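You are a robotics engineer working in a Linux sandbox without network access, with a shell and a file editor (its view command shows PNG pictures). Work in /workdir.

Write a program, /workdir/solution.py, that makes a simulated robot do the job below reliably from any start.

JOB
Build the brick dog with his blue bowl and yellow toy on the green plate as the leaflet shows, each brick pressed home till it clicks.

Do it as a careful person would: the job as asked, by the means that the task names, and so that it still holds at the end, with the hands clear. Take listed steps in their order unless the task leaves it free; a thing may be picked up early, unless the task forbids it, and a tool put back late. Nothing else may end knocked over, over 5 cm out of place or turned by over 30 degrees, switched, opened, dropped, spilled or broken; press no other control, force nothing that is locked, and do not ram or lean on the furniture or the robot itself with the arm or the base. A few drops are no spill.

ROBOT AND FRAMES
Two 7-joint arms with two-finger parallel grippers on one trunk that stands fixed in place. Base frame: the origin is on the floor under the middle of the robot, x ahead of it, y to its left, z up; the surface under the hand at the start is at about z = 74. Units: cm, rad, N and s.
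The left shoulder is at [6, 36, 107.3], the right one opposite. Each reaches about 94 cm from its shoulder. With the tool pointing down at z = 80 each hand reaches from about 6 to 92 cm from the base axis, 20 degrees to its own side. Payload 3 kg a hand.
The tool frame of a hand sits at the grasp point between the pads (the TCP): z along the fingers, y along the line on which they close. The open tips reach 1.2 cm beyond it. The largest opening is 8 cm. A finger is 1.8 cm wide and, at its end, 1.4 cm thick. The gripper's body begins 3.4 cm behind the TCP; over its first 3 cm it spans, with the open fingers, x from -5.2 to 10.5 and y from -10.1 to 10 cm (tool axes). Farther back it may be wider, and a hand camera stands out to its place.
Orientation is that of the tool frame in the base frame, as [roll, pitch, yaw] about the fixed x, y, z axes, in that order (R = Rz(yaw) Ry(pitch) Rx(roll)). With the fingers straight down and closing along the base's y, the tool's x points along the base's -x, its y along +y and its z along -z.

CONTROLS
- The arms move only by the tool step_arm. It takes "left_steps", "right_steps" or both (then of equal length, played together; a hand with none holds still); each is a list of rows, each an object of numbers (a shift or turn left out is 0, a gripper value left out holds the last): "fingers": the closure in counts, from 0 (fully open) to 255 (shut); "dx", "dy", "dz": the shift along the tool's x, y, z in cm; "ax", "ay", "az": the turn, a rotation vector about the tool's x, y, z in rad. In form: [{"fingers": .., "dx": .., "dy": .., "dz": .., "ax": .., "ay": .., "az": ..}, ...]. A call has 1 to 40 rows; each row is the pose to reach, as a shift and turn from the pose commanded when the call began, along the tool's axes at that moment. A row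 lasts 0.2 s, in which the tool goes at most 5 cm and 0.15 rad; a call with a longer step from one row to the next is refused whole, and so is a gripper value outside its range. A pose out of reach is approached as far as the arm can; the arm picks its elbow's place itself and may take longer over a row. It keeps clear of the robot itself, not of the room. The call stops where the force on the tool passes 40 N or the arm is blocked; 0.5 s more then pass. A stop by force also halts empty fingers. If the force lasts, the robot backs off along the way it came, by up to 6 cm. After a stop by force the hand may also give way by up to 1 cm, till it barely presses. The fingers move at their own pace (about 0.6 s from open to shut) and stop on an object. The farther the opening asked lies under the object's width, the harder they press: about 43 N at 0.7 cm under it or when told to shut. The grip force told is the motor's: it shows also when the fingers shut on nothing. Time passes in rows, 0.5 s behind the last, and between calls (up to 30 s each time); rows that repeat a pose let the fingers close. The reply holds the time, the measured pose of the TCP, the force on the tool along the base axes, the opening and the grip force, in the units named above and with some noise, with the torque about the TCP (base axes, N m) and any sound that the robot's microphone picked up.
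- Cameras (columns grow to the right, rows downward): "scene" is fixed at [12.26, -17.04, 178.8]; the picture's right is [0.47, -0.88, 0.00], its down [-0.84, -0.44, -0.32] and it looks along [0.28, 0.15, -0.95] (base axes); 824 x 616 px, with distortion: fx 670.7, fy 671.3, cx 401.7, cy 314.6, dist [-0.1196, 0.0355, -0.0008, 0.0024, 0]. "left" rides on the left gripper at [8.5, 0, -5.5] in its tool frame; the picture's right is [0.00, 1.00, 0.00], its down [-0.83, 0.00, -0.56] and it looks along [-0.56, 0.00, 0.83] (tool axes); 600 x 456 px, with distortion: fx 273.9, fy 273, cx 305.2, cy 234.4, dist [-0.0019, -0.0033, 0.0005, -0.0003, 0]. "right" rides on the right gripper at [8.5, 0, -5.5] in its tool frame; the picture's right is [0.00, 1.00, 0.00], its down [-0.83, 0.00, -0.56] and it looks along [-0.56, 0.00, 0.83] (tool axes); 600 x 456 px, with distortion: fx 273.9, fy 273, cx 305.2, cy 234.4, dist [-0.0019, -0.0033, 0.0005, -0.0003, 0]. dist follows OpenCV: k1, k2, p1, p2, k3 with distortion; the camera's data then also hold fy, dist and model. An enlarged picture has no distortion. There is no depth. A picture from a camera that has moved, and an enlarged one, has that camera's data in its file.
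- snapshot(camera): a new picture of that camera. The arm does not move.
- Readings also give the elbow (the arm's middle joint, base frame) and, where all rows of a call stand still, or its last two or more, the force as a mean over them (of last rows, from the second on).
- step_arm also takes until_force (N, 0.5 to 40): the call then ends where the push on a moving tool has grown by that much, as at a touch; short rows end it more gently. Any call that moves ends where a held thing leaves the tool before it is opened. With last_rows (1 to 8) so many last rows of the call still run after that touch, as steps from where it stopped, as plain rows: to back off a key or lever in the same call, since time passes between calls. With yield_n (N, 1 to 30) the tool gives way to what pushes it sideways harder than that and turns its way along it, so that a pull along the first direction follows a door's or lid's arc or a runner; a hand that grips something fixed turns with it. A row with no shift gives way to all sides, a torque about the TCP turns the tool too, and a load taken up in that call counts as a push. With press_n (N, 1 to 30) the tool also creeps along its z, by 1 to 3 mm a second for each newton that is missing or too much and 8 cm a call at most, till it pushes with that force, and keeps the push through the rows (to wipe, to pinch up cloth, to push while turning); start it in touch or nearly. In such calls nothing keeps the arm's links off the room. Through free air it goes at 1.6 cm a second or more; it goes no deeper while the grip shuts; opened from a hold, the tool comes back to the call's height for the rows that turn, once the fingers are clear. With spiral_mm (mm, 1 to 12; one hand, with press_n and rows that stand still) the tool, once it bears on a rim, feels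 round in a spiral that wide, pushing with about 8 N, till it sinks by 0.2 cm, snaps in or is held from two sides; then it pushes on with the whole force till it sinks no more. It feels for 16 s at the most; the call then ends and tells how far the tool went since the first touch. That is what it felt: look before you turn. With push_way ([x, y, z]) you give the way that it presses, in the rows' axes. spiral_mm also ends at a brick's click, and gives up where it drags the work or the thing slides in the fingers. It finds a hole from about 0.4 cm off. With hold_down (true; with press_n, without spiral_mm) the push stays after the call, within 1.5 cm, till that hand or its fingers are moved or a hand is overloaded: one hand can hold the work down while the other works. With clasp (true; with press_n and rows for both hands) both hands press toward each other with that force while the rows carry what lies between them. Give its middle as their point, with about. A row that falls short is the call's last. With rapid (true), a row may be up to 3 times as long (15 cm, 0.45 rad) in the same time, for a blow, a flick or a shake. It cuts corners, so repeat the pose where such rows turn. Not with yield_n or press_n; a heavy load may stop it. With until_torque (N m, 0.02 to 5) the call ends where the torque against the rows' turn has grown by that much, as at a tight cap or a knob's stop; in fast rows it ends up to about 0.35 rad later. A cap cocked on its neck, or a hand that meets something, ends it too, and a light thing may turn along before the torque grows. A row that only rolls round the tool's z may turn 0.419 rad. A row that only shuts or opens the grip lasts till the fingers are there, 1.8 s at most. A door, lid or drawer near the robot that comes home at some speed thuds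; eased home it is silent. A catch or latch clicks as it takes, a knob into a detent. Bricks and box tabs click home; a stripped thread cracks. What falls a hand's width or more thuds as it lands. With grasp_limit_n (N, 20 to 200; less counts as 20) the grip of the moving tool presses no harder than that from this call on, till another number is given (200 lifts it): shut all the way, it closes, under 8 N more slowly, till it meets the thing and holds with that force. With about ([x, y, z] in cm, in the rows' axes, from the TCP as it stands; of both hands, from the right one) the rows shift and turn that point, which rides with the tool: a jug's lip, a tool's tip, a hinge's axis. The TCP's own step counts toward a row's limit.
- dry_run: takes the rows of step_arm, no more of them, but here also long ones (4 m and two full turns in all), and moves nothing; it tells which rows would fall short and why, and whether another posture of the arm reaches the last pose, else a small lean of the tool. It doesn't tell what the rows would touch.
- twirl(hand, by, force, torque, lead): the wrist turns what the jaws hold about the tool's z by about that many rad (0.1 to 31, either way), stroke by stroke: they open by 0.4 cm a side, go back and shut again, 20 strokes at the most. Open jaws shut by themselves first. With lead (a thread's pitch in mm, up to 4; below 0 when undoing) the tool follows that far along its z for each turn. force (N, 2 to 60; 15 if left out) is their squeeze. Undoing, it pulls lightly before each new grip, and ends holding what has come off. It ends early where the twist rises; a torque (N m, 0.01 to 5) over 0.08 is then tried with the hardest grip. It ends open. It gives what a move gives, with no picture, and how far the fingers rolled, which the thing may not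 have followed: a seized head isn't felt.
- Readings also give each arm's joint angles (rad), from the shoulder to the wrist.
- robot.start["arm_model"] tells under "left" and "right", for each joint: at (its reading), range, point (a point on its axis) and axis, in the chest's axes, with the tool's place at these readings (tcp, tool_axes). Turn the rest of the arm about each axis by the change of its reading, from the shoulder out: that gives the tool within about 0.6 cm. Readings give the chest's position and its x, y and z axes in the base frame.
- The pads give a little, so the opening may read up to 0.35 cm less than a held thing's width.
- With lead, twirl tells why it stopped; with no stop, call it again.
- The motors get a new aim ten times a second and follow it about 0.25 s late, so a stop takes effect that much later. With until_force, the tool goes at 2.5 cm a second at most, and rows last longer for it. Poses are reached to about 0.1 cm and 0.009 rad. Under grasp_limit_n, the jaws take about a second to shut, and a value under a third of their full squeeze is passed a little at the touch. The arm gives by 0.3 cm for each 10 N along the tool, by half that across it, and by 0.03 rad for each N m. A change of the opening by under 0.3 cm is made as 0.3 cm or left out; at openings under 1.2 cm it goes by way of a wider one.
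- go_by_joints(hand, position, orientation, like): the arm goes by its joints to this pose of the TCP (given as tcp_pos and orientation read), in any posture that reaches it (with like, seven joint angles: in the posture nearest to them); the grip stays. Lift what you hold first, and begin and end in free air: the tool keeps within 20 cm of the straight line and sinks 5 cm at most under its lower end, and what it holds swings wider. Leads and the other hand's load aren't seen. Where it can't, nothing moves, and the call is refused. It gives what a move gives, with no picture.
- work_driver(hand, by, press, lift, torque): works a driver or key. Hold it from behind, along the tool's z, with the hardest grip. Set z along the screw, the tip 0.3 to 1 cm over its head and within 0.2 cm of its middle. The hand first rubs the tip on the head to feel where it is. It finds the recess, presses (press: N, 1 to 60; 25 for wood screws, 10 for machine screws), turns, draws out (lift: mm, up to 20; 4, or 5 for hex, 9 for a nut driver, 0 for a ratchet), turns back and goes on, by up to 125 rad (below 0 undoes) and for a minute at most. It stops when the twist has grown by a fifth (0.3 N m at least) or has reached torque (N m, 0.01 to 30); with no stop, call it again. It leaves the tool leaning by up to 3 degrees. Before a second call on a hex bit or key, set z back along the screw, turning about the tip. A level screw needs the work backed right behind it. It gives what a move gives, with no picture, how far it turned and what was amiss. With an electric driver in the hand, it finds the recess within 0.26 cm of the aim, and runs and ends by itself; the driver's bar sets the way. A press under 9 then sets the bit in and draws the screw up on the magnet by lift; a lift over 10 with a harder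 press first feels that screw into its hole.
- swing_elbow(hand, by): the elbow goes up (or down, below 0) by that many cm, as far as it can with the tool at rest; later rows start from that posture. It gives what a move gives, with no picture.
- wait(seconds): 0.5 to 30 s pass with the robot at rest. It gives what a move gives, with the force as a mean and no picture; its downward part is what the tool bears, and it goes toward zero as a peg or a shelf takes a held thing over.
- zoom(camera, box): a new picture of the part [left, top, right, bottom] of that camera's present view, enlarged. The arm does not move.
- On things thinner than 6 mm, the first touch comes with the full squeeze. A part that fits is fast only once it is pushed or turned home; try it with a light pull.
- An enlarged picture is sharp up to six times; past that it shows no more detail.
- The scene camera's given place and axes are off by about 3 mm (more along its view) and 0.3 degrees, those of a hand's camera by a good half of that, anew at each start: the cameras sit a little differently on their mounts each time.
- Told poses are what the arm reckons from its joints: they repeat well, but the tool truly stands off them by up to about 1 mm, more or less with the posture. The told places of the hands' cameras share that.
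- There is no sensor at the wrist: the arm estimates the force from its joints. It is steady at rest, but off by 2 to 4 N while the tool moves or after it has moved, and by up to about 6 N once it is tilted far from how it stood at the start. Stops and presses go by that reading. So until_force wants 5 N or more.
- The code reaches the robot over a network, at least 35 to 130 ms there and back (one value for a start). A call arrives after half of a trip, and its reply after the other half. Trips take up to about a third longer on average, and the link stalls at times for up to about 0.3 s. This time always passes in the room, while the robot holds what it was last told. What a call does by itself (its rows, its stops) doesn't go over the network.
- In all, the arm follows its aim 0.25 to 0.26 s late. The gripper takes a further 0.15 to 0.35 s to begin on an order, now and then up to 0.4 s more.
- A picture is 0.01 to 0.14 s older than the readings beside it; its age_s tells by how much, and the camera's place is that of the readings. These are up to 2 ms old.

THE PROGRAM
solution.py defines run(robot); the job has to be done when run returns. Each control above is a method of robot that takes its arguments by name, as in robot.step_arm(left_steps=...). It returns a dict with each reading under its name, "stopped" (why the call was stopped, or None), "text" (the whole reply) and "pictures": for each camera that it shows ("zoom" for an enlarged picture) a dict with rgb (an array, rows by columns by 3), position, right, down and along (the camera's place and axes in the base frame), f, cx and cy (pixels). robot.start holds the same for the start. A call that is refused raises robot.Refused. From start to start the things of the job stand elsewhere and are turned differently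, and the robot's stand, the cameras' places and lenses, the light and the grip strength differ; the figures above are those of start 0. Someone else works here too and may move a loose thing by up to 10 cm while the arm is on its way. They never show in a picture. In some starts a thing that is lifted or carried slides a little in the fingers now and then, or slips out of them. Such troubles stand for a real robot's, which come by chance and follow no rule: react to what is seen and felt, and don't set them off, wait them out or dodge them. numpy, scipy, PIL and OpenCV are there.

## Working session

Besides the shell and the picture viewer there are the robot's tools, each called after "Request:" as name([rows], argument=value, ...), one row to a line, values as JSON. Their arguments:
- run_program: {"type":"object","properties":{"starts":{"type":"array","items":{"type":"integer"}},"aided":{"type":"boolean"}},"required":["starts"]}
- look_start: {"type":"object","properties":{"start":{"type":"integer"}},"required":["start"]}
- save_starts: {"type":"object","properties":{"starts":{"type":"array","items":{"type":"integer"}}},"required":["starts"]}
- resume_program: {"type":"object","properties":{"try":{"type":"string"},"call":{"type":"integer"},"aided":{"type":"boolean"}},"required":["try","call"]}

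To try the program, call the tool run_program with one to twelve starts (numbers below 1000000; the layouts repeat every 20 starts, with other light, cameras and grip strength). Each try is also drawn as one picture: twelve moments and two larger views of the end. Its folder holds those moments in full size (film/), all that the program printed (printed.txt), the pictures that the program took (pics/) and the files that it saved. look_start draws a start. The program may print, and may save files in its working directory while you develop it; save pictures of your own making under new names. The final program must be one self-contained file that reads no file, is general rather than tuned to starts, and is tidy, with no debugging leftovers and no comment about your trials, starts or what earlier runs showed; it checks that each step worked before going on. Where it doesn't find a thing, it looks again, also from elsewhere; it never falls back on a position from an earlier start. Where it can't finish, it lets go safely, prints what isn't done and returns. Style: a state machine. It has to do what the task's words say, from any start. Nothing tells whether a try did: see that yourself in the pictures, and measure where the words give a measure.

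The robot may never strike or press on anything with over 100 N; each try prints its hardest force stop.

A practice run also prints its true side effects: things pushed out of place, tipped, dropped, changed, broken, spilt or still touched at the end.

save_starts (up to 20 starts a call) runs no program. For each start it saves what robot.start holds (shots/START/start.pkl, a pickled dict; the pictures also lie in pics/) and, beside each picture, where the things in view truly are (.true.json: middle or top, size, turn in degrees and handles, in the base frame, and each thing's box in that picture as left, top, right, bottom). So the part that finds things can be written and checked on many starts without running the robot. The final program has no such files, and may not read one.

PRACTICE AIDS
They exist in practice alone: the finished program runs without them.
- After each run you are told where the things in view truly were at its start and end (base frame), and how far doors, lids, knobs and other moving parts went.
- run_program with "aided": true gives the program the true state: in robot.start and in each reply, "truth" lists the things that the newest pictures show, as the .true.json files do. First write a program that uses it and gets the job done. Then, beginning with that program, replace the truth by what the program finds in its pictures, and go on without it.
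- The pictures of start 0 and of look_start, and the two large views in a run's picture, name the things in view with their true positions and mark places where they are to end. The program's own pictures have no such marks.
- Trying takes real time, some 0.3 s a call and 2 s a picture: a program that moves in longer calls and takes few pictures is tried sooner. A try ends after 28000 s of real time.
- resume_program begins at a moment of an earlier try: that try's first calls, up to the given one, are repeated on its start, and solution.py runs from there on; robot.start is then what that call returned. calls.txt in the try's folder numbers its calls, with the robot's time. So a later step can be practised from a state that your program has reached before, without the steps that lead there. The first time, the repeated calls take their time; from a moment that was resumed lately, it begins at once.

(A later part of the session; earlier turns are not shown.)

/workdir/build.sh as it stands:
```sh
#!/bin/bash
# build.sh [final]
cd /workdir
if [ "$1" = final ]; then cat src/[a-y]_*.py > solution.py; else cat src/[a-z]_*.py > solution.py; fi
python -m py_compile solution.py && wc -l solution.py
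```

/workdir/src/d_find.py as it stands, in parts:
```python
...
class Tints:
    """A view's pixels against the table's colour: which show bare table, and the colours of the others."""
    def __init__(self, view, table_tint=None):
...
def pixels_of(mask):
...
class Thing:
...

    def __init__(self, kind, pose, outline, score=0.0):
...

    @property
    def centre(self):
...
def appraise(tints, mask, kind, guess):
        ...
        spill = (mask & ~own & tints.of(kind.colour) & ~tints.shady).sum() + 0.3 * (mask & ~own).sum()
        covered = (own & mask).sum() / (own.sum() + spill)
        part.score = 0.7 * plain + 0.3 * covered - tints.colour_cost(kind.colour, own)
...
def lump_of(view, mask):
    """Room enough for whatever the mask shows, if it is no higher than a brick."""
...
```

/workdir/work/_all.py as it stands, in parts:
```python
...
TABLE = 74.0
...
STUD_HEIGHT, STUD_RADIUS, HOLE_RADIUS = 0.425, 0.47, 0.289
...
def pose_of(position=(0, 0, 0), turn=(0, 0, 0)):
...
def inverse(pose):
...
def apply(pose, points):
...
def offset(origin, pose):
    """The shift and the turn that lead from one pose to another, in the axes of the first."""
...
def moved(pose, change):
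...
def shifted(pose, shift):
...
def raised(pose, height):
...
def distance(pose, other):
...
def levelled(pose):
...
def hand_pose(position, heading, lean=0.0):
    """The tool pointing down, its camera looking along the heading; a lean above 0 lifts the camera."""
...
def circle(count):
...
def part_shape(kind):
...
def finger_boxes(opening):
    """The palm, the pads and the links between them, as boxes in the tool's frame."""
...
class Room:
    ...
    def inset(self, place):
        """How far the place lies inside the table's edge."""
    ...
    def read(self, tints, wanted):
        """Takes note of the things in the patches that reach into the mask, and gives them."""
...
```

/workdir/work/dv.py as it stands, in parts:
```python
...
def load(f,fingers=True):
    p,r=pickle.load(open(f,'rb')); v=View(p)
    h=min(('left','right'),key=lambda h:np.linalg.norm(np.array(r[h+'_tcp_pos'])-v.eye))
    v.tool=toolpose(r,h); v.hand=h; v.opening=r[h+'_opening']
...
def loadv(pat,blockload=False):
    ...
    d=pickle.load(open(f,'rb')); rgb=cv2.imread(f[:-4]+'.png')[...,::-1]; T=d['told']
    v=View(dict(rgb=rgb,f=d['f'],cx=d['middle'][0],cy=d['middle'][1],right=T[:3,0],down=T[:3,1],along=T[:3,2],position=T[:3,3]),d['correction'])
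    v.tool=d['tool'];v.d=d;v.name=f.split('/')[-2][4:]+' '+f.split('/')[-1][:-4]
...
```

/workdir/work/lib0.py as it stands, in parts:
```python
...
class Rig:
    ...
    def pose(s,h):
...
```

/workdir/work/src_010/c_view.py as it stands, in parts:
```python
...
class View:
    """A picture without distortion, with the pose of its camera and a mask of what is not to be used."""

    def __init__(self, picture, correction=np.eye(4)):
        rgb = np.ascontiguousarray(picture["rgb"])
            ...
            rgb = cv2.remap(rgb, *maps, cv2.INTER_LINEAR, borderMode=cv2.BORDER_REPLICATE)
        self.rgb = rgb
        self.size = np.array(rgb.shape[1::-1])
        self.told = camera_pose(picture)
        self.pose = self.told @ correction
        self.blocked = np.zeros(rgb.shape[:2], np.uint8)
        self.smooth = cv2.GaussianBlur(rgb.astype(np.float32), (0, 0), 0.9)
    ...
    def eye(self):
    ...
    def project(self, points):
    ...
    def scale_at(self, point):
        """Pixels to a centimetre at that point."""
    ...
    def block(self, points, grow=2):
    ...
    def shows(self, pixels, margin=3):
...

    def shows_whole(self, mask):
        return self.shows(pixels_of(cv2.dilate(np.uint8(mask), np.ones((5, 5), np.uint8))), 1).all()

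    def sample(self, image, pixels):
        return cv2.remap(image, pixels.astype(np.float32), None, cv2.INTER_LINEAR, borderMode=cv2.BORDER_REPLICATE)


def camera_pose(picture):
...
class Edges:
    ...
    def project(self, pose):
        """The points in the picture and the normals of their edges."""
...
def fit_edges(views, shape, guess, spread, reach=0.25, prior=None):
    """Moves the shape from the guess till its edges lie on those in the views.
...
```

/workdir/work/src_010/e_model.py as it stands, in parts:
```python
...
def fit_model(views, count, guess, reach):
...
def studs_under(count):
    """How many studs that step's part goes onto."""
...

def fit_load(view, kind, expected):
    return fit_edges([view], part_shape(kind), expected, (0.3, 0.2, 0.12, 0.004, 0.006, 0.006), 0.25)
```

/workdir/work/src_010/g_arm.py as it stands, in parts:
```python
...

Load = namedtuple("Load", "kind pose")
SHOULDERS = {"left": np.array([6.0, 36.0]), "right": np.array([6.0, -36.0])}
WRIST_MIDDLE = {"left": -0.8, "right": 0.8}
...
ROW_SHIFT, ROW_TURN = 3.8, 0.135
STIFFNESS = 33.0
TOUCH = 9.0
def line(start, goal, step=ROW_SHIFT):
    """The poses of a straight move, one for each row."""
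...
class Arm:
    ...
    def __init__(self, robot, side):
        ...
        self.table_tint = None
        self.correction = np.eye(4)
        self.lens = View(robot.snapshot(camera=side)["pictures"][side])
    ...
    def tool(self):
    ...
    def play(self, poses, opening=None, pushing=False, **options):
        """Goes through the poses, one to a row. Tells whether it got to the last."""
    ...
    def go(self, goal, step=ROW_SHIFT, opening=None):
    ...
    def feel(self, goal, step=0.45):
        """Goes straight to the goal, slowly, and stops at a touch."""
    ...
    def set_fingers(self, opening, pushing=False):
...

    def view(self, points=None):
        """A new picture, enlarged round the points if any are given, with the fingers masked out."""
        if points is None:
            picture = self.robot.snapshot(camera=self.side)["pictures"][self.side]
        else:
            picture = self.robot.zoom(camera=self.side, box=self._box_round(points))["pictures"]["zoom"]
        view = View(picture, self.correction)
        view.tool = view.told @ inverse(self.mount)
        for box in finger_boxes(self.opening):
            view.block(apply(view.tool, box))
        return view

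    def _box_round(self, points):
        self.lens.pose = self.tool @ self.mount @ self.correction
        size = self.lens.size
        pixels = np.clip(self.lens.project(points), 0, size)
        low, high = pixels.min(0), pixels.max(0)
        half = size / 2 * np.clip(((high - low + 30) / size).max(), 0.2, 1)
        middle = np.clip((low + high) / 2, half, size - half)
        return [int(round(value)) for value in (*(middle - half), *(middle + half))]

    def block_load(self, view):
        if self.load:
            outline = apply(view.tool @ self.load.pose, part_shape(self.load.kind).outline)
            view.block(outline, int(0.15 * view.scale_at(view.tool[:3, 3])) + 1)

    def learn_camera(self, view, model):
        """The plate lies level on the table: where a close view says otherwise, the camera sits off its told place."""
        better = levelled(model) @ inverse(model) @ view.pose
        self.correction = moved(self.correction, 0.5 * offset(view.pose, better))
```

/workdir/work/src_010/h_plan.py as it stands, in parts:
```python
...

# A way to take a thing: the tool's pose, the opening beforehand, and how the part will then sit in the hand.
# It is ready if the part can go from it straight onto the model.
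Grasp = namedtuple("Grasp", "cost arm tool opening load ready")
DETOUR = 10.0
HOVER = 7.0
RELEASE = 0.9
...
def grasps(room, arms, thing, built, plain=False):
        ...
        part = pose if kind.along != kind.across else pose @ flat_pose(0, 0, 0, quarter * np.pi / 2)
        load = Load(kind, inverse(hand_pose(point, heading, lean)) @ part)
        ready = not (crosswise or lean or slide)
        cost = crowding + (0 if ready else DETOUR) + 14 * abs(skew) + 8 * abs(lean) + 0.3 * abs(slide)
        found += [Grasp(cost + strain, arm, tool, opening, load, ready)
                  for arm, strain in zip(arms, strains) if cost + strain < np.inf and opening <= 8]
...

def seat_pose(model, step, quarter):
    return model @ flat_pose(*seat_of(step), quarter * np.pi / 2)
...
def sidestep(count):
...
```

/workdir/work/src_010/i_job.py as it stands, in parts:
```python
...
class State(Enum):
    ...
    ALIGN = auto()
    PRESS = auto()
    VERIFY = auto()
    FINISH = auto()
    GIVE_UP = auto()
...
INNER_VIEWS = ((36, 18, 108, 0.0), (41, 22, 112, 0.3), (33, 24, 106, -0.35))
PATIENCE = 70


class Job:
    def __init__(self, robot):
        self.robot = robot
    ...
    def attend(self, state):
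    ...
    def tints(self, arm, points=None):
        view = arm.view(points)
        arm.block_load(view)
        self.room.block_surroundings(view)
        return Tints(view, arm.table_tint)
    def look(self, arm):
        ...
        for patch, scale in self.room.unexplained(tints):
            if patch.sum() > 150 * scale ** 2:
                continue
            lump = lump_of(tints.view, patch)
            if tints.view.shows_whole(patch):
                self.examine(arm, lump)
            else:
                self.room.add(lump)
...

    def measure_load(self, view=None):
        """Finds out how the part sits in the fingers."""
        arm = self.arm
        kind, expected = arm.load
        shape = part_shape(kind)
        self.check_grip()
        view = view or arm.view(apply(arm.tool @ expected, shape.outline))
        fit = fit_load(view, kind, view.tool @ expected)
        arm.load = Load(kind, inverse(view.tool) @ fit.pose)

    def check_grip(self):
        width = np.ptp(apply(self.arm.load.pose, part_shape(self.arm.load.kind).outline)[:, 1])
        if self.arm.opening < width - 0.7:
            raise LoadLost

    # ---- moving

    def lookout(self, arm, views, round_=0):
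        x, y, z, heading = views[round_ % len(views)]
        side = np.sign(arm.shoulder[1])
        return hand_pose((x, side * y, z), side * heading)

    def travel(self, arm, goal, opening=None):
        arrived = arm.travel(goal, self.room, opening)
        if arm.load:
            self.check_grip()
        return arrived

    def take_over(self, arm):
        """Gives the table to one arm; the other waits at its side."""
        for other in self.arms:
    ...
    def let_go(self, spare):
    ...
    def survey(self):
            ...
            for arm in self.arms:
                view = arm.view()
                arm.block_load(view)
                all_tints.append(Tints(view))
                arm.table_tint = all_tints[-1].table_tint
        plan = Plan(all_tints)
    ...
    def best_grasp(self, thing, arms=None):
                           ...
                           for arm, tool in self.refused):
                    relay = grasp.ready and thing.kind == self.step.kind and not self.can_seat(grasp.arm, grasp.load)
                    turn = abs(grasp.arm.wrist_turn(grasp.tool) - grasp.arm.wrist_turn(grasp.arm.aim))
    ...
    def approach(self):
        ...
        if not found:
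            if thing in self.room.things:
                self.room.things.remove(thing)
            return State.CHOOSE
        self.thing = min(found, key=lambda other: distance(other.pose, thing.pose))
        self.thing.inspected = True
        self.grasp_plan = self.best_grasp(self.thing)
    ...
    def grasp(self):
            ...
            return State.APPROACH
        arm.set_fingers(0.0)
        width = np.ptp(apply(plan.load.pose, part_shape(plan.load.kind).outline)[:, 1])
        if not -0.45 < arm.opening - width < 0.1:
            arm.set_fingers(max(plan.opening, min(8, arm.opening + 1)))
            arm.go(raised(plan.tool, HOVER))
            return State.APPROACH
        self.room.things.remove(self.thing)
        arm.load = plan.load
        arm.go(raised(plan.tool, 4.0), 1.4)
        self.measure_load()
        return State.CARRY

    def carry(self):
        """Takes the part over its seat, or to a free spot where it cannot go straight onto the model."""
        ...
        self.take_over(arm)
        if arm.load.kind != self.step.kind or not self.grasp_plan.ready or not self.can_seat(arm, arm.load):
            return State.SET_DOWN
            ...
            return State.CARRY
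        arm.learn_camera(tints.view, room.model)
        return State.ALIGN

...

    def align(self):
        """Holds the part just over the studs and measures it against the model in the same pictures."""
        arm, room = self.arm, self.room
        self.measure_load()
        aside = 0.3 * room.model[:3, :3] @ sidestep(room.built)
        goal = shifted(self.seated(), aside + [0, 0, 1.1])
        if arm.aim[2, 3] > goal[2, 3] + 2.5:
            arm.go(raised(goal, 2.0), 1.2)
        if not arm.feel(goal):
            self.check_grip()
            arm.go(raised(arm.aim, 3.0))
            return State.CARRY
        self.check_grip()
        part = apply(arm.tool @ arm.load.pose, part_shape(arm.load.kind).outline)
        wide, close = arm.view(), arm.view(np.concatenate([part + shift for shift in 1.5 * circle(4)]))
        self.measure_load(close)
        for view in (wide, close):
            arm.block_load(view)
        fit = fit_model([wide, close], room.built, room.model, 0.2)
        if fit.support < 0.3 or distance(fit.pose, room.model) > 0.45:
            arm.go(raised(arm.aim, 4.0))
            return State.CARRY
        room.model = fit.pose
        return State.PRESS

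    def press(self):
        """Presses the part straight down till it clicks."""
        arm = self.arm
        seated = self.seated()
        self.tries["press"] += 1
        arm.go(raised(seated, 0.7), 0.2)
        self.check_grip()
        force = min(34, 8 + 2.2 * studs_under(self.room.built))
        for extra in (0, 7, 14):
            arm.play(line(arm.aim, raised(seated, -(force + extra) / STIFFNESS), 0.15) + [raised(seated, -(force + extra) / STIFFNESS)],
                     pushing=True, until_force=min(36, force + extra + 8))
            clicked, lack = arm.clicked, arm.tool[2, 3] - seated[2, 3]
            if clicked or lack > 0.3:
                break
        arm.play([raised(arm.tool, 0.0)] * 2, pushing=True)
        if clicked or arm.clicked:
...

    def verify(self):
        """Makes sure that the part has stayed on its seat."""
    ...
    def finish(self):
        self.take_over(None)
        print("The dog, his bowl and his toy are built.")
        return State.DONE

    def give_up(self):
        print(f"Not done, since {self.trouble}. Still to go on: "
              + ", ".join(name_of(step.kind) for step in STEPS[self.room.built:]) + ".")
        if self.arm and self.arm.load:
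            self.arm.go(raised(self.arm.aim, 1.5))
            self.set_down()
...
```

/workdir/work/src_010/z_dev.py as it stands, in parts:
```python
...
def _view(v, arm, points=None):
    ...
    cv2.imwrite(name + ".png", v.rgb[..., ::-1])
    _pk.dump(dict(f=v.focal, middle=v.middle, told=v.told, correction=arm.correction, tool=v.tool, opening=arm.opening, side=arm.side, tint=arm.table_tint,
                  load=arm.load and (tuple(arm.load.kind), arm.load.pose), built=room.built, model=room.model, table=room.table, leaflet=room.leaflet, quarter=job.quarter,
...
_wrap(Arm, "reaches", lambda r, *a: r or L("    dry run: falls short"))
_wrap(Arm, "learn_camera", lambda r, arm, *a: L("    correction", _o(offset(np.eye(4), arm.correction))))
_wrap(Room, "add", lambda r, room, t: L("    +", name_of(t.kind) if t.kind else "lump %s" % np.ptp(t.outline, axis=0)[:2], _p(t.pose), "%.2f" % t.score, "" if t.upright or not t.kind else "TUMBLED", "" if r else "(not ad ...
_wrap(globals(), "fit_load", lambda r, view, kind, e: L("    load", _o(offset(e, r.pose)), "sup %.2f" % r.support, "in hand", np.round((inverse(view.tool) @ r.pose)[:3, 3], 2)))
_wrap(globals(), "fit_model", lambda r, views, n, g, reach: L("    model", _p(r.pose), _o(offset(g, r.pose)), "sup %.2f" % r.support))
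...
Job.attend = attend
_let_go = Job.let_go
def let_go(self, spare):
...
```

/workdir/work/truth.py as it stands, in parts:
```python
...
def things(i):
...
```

View /workdir/work/m0.png

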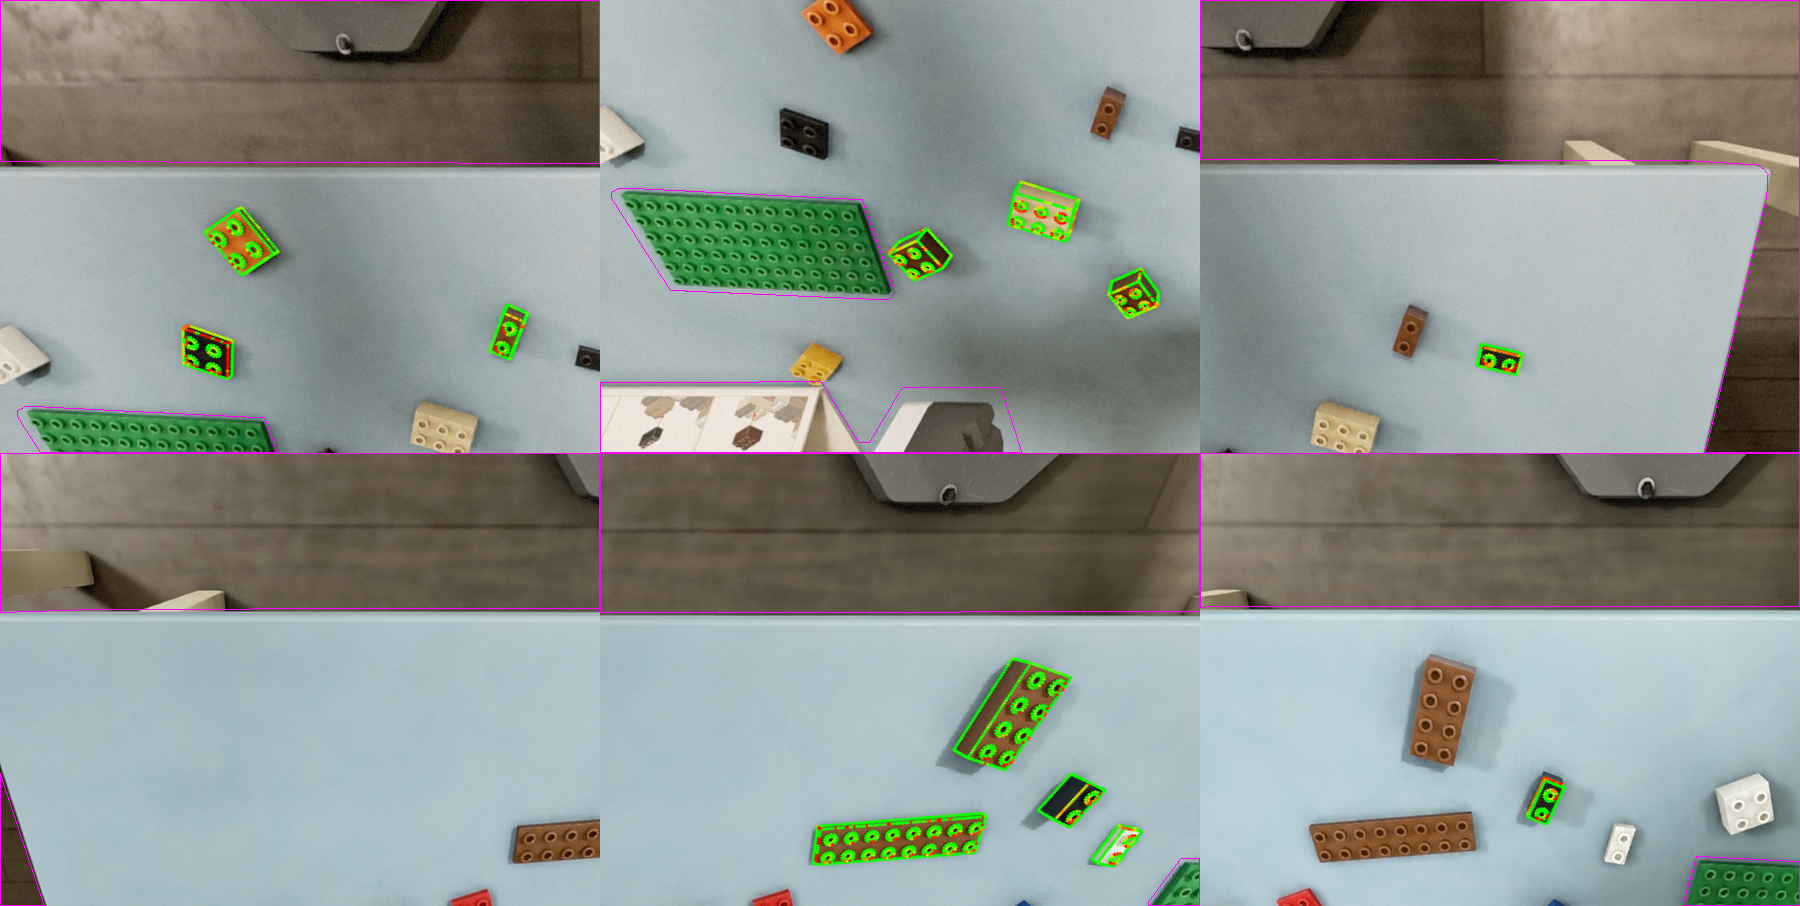

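```bash
cd /workdir && python - <<'E'
def sub(f,a,b):
    s=open(f).read(); assert s.count(a)==1,(f,a,s.count(a)); open(f,'w').write(s.replace(a,b))
def between(f,a,b,new):
    s=open(f).read(); i=s.index(a); j=s.index(b,i) if b else len(s); open(f,'w').write(s[:i]+new+s[j:])
f='src/c_view.py'
sub(f,'def __init__(self, picture, correction=np.eye(4)):','def __init__(self, picture, pose):')
sub(f,'''        self.rgb = rgb
''','''        self.rgb, self.pose = rgb, pose
''')
sub(f,'''        self.told = camera_pose(picture)
        self.pose = self.told @ correction
''','')
between(f,'    def shows_whole','    def sample','''    def shows_whole(self, mask):
        """Whether next to nothing of the patch can be cut off."""
        wider = cv2.dilate(np.pad(np.uint8(mask), 3), np.ones((7, 7), np.uint8))
        return self.shows(pixels_of(wider > cv2.erode(wider, None)) - 3, 0).mean() > 0.9

''')
f='src/d_find.py'
sub(f,'covered = (own & mask).sum() / (own.sum() + spill)','covered = (own.sum() - 0.5 * (own & ~mask).sum()) / (own.sum() + spill)')
f='src/e_model.py'
between(f,'def fit_load',None,'''class Load(namedtuple("Load", "kind pose")):
    """A part with its pose in the tool's frame."""

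    @property
    def outline(self):
        return apply(self.pose, part_shape(self.kind).outline)

    @property
    def width(self):
        return float(np.ptp(self.outline[:, 1]))

    @property
    def ready(self):
        """Whether it is held upright, by its middle and across the dog, so that it can go straight onto the model."""
        return abs(self.pose[0, 0]) > 0.995 and self.pose[2, 2] < -0.995 and abs(self.pose[0, 3]) < 0.65


def fit_load(view, load):
    """Fits the part in the fingers, where it may have slid or turned."""
    shape, expected = part_shape(load.kind), view.tool @ load.pose

    def best_fit(turn):
        spread = np.repeat((0.25, turn), 3)
        fits = [fit_edges([view], shape, shifted(expected, slide * view.tool[:3, 2]), spread, 0.2)
                for slide in np.arange(-0.9, 1.3, 0.3)]
        best = max(fits, key=lambda fit: fit.support).pose
        return fit_edges([view], shape, best, spread, 0.08, shifted(expected, best[:3, 3] - expected[:3, 3]))

    straight = best_fit(0.005)
    turned = best_fit(0.15) if straight.support < 0.7 else straight
    return turned if turned.support > straight.support + 0.1 else straight


''')
f='src/g_arm.py'
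sub(f,'''Load = namedtuple("Load", "kind pose")
''','')
sub(f,'STIFFNESS = 33.0','STIFFNESS = 30.0')
between(f,'        self.correction = np.eye(4)','    @property','''        picture = robot.start["pictures"][side]
        self.mount = inverse(self.tool) @ camera_pose(picture)
        self.lens = View(picture, self.mount)

''')
between(f,'    def view(self, points=None):',None,'''    def view(self, points=None):
        """A new picture, enlarged round the points if any are given."""
        if points is None:
            self.reply = self.robot.snapshot(camera=self.side)
        else:
            self.reply = self.robot.zoom(camera=self.side, box=self._box_round(points))
        view = View(self.reply["pictures"][self.side if points is None else "zoom"], self.tool @ self.mount)
        view.tool = self.tool
        return view

    def _box_round(self, points):
        self.lens.pose = self.tool @ self.mount
        size = self.lens.size
        pixels = np.clip(self.lens.project(points), 0, size)
        low, high = pixels.min(0), pixels.max(0)
        half = size / 2 * np.clip(((high - low + 30) / size).max(), 0.2, 1)
        middle = np.clip((low + high) / 2, half, size - half)
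        return [int(round(value)) for value in (*(middle - half), *(middle + half))]

    def block_hand(self, view):
        """Masks out the hand and what it holds."""
        for box in finger_boxes(self.opening):
            view.block(apply(view.tool, box))
        if self.load:
            view.block(apply(view.tool, self.load.outline), int(0.15 * view.scale_at(view.tool[:3, 3])) + 1)
        return view

    def learn_camera(self, view, seen, true):
        """Where a thing is seen off its true pose, the camera sits off its told place: this takes out half of that."""
        before = self.mount
        self.mount = moved(before, 0.5 * offset(view.pose, true @ inverse(seen) @ view.pose))
        view.pose = view.tool @ self.mount
        if self.load:
            self.load = self.load._replace(pose=self.mount @ inverse(before) @ self.load.pose)


''')
f='src/h_plan.py'
sub(f,'''# A way to take a thing: the tool's pose, the opening beforehand, and how the part will then sit in the hand.
# It is ready if the part can go from it straight onto the model.
Grasp = namedtuple("Grasp", "cost arm tool opening load ready")''','''# A way to take a thing: the tool's pose, the opening beforehand, and how the part will then sit in the hand.
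Grasp = namedtuple("Grasp", "cost arm tool opening load")''')
sub(f,'''        load = Load(kind, inverse(hand_pose(point, heading, lean)) @ part)
        ready = not (crosswise or lean or slide)
        cost = crowding + (0 if ready else DETOUR) + 14 * abs(skew) + 8 * abs(lean) + 0.3 * abs(slide)
        found += [Grasp(cost + strain, arm, tool, opening, load, ready)''','''        load = Load(kind, inverse(tool) @ part)
        cost = crowding + (0 if load.ready else DETOUR) + 14 * abs(skew) + 8 * abs(lean) + 0.3 * abs(slide)
        found += [Grasp(cost + strain, arm, tool, opening, load)''')
f='src/i_job.py'
sub(f,'''    PRESS = auto()
''','''    PRESS = auto()
    RESEAT = auto()
''')
sub(f,'''        view = arm.view(points)
        arm.block_load(view)
        self.room''','''        view = arm.block_hand(arm.view(points))
        self.room''')
sub(f,'''            if patch.sum() > 150 * scale ** 2:
                continue
            lump = lump_of(tints.view, patch)
''','''            lump = lump_of(tints.view, patch)
            if patch.sum() > 150 * scale ** 2 or self.room.inset(lump.centre) < 2.5:
                continue
''')
between(f,'    def measure_load(self','    # ---- moving','''    def measure_load(self, view=None):
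        """Finds out how the part sits in the fingers. Tells whether the picture shows that plainly."""
        arm = self.arm
        view = view or arm.view(apply(arm.tool, np.r_[arm.load.outline, arm.load.outline + [0, 0, 0.8]]))
        self.check_grip()
        fit = fit_load(view, arm.load)
        if fit.support > 0.5:
            arm.load = arm.load._replace(pose=inverse(view.tool) @ fit.pose)
        if fit.support > 0.75 and arm.load.ready:
            arm.learn_camera(view, fit.pose, shifted(fit.pose, -arm.load.pose[1, 3] * view.tool[:3, 1]))
        return fit.support > 0.5

    def sight(self):
        """Measures the part and the model in the same pictures. Tells whether both are where they were thought."""
        arm, room = self.arm, self.room
        part = apply(arm.tool, arm.load.outline)
        close = arm.view(np.concatenate([part + shift for shift in 1.5 * circle(4)]))
        if not self.measure_load(close) or not arm.load.ready:
            return False
        fit = fit_model([arm.block_hand(view) for view in (close, arm.view())], room.built, room.model, 0.2)
        if fit.support < 0.3 or distance(fit.pose, room.model) > 0.45:
            return False
        room.model = fit.pose
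        return True

    def check_grip(self):
        if self.arm.opening < 0.5:
            raise LoadLost

''')
sub(f,'''                view = arm.view()
                arm.block_load(view)
                all_tints.append(Tints(view))
''','''                all_tints.append(Tints(arm.block_hand(arm.view())))
''')
sub(f,'relay = grasp.ready and','relay = grasp.load.ready and')
sub(f,'''            if thing in self.room.things:
                self.room.things.remove(thing)
            return State.CHOOSE
''','''            if thing in self.room.things:
                self.room.things.remove(thing)
            self.refused.append((plan.arm, plan.tool))
            return State.CHOOSE
''')
between(f,'        arm.set_fingers(0.0)','    def carry(self','''        arm.set_fingers(0.0)
        squared = plan.load._replace(pose=squared_up(plan.load.pose))
        if not squared.width - 0.45 < arm.opening < plan.load.width + 0.1:
            arm.set_fingers(max(plan.opening, min(8, arm.opening + 1)))
            arm.go(raised(plan.tool, HOVER))
            return State.APPROACH
        self.room.things.remove(self.thing)
        arm.load = squared if arm.opening < squared.width else plan.load
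        arm.go(raised(plan.tool, 4.0), 1.4)
        return State.CARRY if self.measure_load() else State.SET_DOWN

''')
sub(f,'not self.grasp_plan.ready or','not arm.load.ready or')
sub(f,'''        arm.learn_camera(tints.view, room.model)
''','''        seen = inverse(tints.view.pose) @ room.model
        arm.learn_camera(tints.view, room.model, levelled(room.model))
        room.model = tints.view.pose @ seen
''')
between(f,'    def align(self','    def verify(self','''    def align(self):
        """Holds the part just over the studs and measures it against the model."""
        arm, room = self.arm, self.room
        self.tries["align"] += 1
        if not self.measure_load() or not arm.load.ready or self.tries["align"] % 5 == 0:
            return State.SET_DOWN
        goal = shifted(self.seated(), 0.3 * room.model[:3, :3] @ sidestep(room.built) + [0, 0, 1.1])
        if arm.aim[2, 3] > goal[2, 3] + 2.5:
            arm.go(raised(goal, 2.0), 1.2)
        if not arm.feel(goal) or not self.sight():
            self.check_grip()
            arm.go(raised(arm.aim, 4.0))
            return State.CARRY
        if arm.aim[2, 3] < self.seated()[2, 3] + 0.7:
            arm.go(raised(arm.aim, 1.0))
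            return State.ALIGN
        return State.PRESS

    def press(self):
        """Presses the part straight down till it clicks, no harder than its studs call for."""
        arm = self.arm
        seated = moved(self.seated(), (DITHER[self.tries["press"] % len(DITHER)], 0, 0, 0, 0, 0))
        self.tries["press"] += 1
        arm.go(raised(seated, 0.7), 0.2)
        force, height = 4.5 + 3.3 * studs_under(self.room.built), STUD_HEIGHT + 0.07
        for _ in range(8):
            self.check_grip()
            goal = raised(seated, height - force / STIFFNESS)
            arm.play(line(arm.aim, goal, 0.2) + [goal], pushing=True)
            before, height = height, arm.tool[2, 3] - seated[2, 3]
            if arm.clicked or before - height < 0.05 and (height > 0.25 or force == HARDEST):
                break
            if before - height < 0.05:
                force = min(HARDEST, 1.3 * force)
        clicked = arm.clicked
        arm.play([raised(seated, height - 0.03)] * 2, pushing=True)
        if not clicked and not arm.clicked:
            return State.RESEAT
        self.let_go(RELEASE)
        arm.go(raised(arm.aim, HOVER), 2.4)
        return State.VERIFY

    def reseat(self):
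        """The part stands on the studs. That tells its height, and with it the picture tells its place exactly."""
        arm = self.arm
        if not self.sight() or self.tries["press"] % len(DITHER) == 0:
            arm.go(raised(arm.aim, 4.0), 1.0)
            return State.SET_DOWN if self.tries["press"] % len(DITHER) == 0 else State.CARRY
        lack = arm.tool[2, 3] - self.seated()[2, 3] - STUD_HEIGHT
        if abs(lack) < 0.2:
            ray = arm.load.pose[:3, 3] - arm.mount[:3, 3]
            arm.load = arm.load._replace(pose=shifted(arm.load.pose, ray * lack / ray[2]))
        arm.go(raised(arm.aim, 0.5), 0.25)
        return State.PRESS

''')
sub(f,'''PATIENCE = 70
''','''PATIENCE = 70
HARDEST = 35.0
# How far, along the camera's way, the tries to press a part home stand off the measured seat.
DITHER = (0.0, 0.0, 0.09, -0.09)
''')
between(f,'        if self.arm and self.arm.load:\n            self.arm.go(raised(self.arm.aim, 1.5))','        self.take_over(None)\n        return State.DONE\n\n\ndef run','''        arm = self.arm
        for _ in range(3):
            if arm and arm.load:
                self.attend(State.SET_DOWN)
        if arm and arm.load:
            arm.feel(raised(arm.aim, TABLE - arm.aim[2, 3]))
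            self.let_go(RELEASE)
            arm.go(raised(arm.aim, HOVER))
''')
sub('src/h_plan.py','''def seat_pose(''','''def squared_up(pose):
    """A part's pose in the tool's frame once the pads have turned it to lie flat against them."""
    axis = max(pose[:3, :3].T, key=lambda axis: abs(axis[1]))
    turn = np.cross(axis * np.sign(axis[1]), [0, 1, 0])
    sine = max(np.linalg.norm(turn), 1e-9)
    return pose_of(turn=turn * np.arcsin(sine) / sine) @ pose


def seat_pose(''')

f='src/z_dev.py'
sub(f,'told=v.told, correction=arm.correction,','told=v.pose, correction=np.eye(4),')
sub(f,'''L("    correction", _o(offset(np.eye(4), arm.correction))))''','''L("    mount", np.round(arm.mount[:3, 3], 2), np.round(Rotation.from_matrix(arm.mount[:3, :3]).as_rotvec() * 1000)))''')
sub(f,'''lambda r, view, kind, e: L("    load", _o(offset(e, r.pose))''','''lambda r, view, l: L("    load", _o(offset(view.tool @ l.pose, r.pose))''')
sub(f,'g.ready','g.load.ready')
between(f,'_let_go = Job.let_go',None,'''_run = run
def run(robot):
    if "left" not in robot.start.get("pictures", {}) or "right" not in robot.start.get("pictures", {}):
        pics = {s: robot.snapshot(camera=s) for s in SHOULDERS}
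        robot.start.update(pics["right"]); robot.start["pictures"] = {s: pics[s]["pictures"][s] for s in SHOULDERS}
    _run(robot)
''')
f='work/dv.py'
sub(f,"v=View(p)\n","v=View(p,camera_pose(p))\n")
sub(f,",d['correction'])",",T@d['correction'])")
E
grep -n "camera_pose\|\.told\|block_load\|correction" src/*.py | grep -v z_dev; ./build.sh; cd work; python t17.py; python t15.py
```

```text
src/c_view.py:77:def camera_pose(picture):
src/g_arm.py:29:        self.mount = inverse(self.tool) @ camera_pose(picture)
1746 solution.py
1 missing [] extra [] other [] 10.9 min score 0.69
2 missing [] extra [] other [] 8.9 min score 0.76
4 missing ['white 2x2 brick', 'yellow 2x2 brick', 'black 1x2 brick'] extra ['orange 2x2 plate', 'black 1x2 plate'] other [('white 2x2 brick', [45.0, -4.0]), (None, [70.0, 2.0])] 13.3 min score 0.55
7 missing ['white 2x2 brick'] extra ['brown 1x2 brick'] other [('white 2x2 brick', [59.0, -29.0])] 12.5 min score 0.52
9 missing [] extra [] other [('brown 1x2 brick', [53.0, -42.0])] 7.4 min score 0.65
10 missing ['brown 2x2 brick', 'red 2x2 plate', 'black 1x2 brick'] extra ['orange 2x2 plate'] other [('brown 1x2 brick', [53.0, 33.0]), ('black 1x2 plate', [54.0, 48.0]), (None, [30.0, -9.0])] 13.1 min score 0.54
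12 missing ['brown 2x2 brick'] extra [] other [('brown 2x2 brick', [47.0, -5.0])] 9.2 min score 0.60
14 missing [] extra [] other [] 7.9 min score 0.71
16 missing [] extra [] other [] 9.5 min score 0.68
19 missing ['white 1x2 plate'] extra [] other [('brown 1x2 brick', [40.0, 1.0]), ('white 1x2 plate', [55.0, -30.0])] 9.4 min score 0.72
start1 v006_0_SURVEY_z white 1x2 plate 0.66 False [ 56. -35.] [] sc 13
start1 v006_0_SURVEY_z white 1x2 plate 0.61 False [ 56. -45.] [] sc 13
start1 v006_0_SURVEY_z orange 2x2 plate 0.68 False [56. -3.] orange two-by-two building plate sc 13
start1 v010_0_SURVEY_z black 1x2 brick 0.67 False [42. -1.] [] sc 34
start1 v012_0_SURVEY_z yellow 2x2 brick 0.53 False [39.  7.] yellow two-by-two brick sc 36
start1 v015_0_SURVEY_z orange 2x2 plate 0.53 False [56. -1.] [] sc 29
start1 v019_0_SURVEY_z red 2x2 plate 0.77 False [ 44. -64.] red two-by-two building plate sc 30
start1 v020_0_SURVEY_z None 0.00 False [39.  6.] [] sc 35
start1 v020_0_SURVEY_z None 0.00 False [36. -9.] black two-by-two building plate sc 37
start1 v023_0_SURVEY_z None 0.00 False [ 66. -43.] [] sc 25
start1 v024_0_SURVEY_z None 0.00 False [ 66. -41.] [] sc 26
start1 v024_0_SURVEY_z white 2x2 brick 0.79 False [ 56. -45.] white two-by-two brick sc 28
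start1 v025_0_SURVEY_z None 0.00 False [56. -2.] orange two-by-two building plate sc 28
start1 v050_2_APPROACH_z None 0.00 False [42. 14.] brown one-by-two brick sc 49
start1 v080_5_APPROACH_z white 1x2 plate 0.57 False [ 59. -46.] [] sc 41
start1 v108_8_APPROACH_z None 0.00 False [42. -2.] [] sc 35
start7 v010_0_SURVEY_z black 1x2 plate 0.62 False [57.  3.] [] sc 28
start7 v014_0_SURVEY_z None 0.00 False [ 52. -33.] [] sc 30
start7 v015_0_SURVEY_z None 0.00 False [ 60. -28.] white two-by-two brick sc 27
start7 v023_0_SURVEY_z white 1x2 plate 0.61 False [ 58. -29.] white two-by-two brick sc 27
start7 v024_0_SURVEY_z None 0.00 False [ 60. -53.] [] sc 27
start7 v025_0_SURVEY_z None 0.00 False [ 54. -42.] [] sc 27
start7 v048_2_APPROACH_z None 0.00 False [ 69. -19.] [] sc 54
start7 v089_6_APPROACH_z None 0.00 False [ 54. -40.] white two-by-two brick sc 38
start12 v008_0_SURVEY_z None 0.00 False [ 44. -12.] white one-by-two building plate sc 33
start12 v008_0_SURVEY_z white 1x2 plate 0.53 False [ 44. -26.] white two-by-two brick sc 32
start12 v009_0_SURVEY_z black 2x2 plate 0.66 False [46. 13.] [] sc 31
start12 v013_0_SURVEY_z None 0.00 False [55.  5.] [] sc 29
start12 v013_0_SURVEY_z brown 2x2 brick 0.67 True [41. 10.] beige two-by-three brick sc 34
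start12 v017_0_SURVEY_z black 1x2 plate 0.59 False [60. 16.] black one-by-two building plate sc 27
start12 v017_0_SURVEY_z None 0.00 False [56.  6.] orange two-by-two building plate sc 28
start12 v018_0_SURVEY_z None 0.00 False [ 57. -36.] blue two-by-two brick sc 28
start12 v022_0_SURVEY_z orange 2x2 plate 0.68 False [ 45. -36.] [] sc 32
start12 v027_0_SURVEY_z None 0.00 False [57.  6.] [] sc 28
226 34 [0.528 0.64  0.882]
```

```bash
cd /workdir && sed -i 's/np.pad(np.uint8(mask), 3), np.ones((7, 7)/np.pad(np.uint8(mask), 4), np.ones((7, 7)/; s/cv2.erode(wider, None)) - 3, 0)/cv2.erode(wider, None)) - 4, 0)/' src/c_view.py && ./build.sh; cd work; python t17.py; python t15.py
```

```text
1746 solution.py
1 missing [] extra [] other [] 6.5 min score 0.69
2 missing [] extra [] other [] 7.0 min score 0.76
4 missing ['yellow 2x2 brick', 'black 1x2 brick'] extra ['black 1x2 plate'] other [(None, [70.0, 2.0])] 6.6 min score 0.67
7 missing [] extra [] other [] 7.1 min score 0.71
9 missing [] extra [] other [] 6.5 min score 0.76
10 missing ['red 2x2 plate'] extra [] other [(None, [30.0, -9.0])] 7.8 min score 0.71
12 missing [] extra [] other [] 7.8 min score 0.60
14 missing [] extra [] other [] 7.0 min score 0.71
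16 missing [] extra [] other [] 6.4 min score 0.68
19 missing [] extra [] other [] 6.8 min score 0.78
start12 v017_0_SURVEY_z black 1x2 plate 0.59 False [60. 16.] black one-by-two building plate sc 27
161 1 [0.594 0.736 0.886]
```

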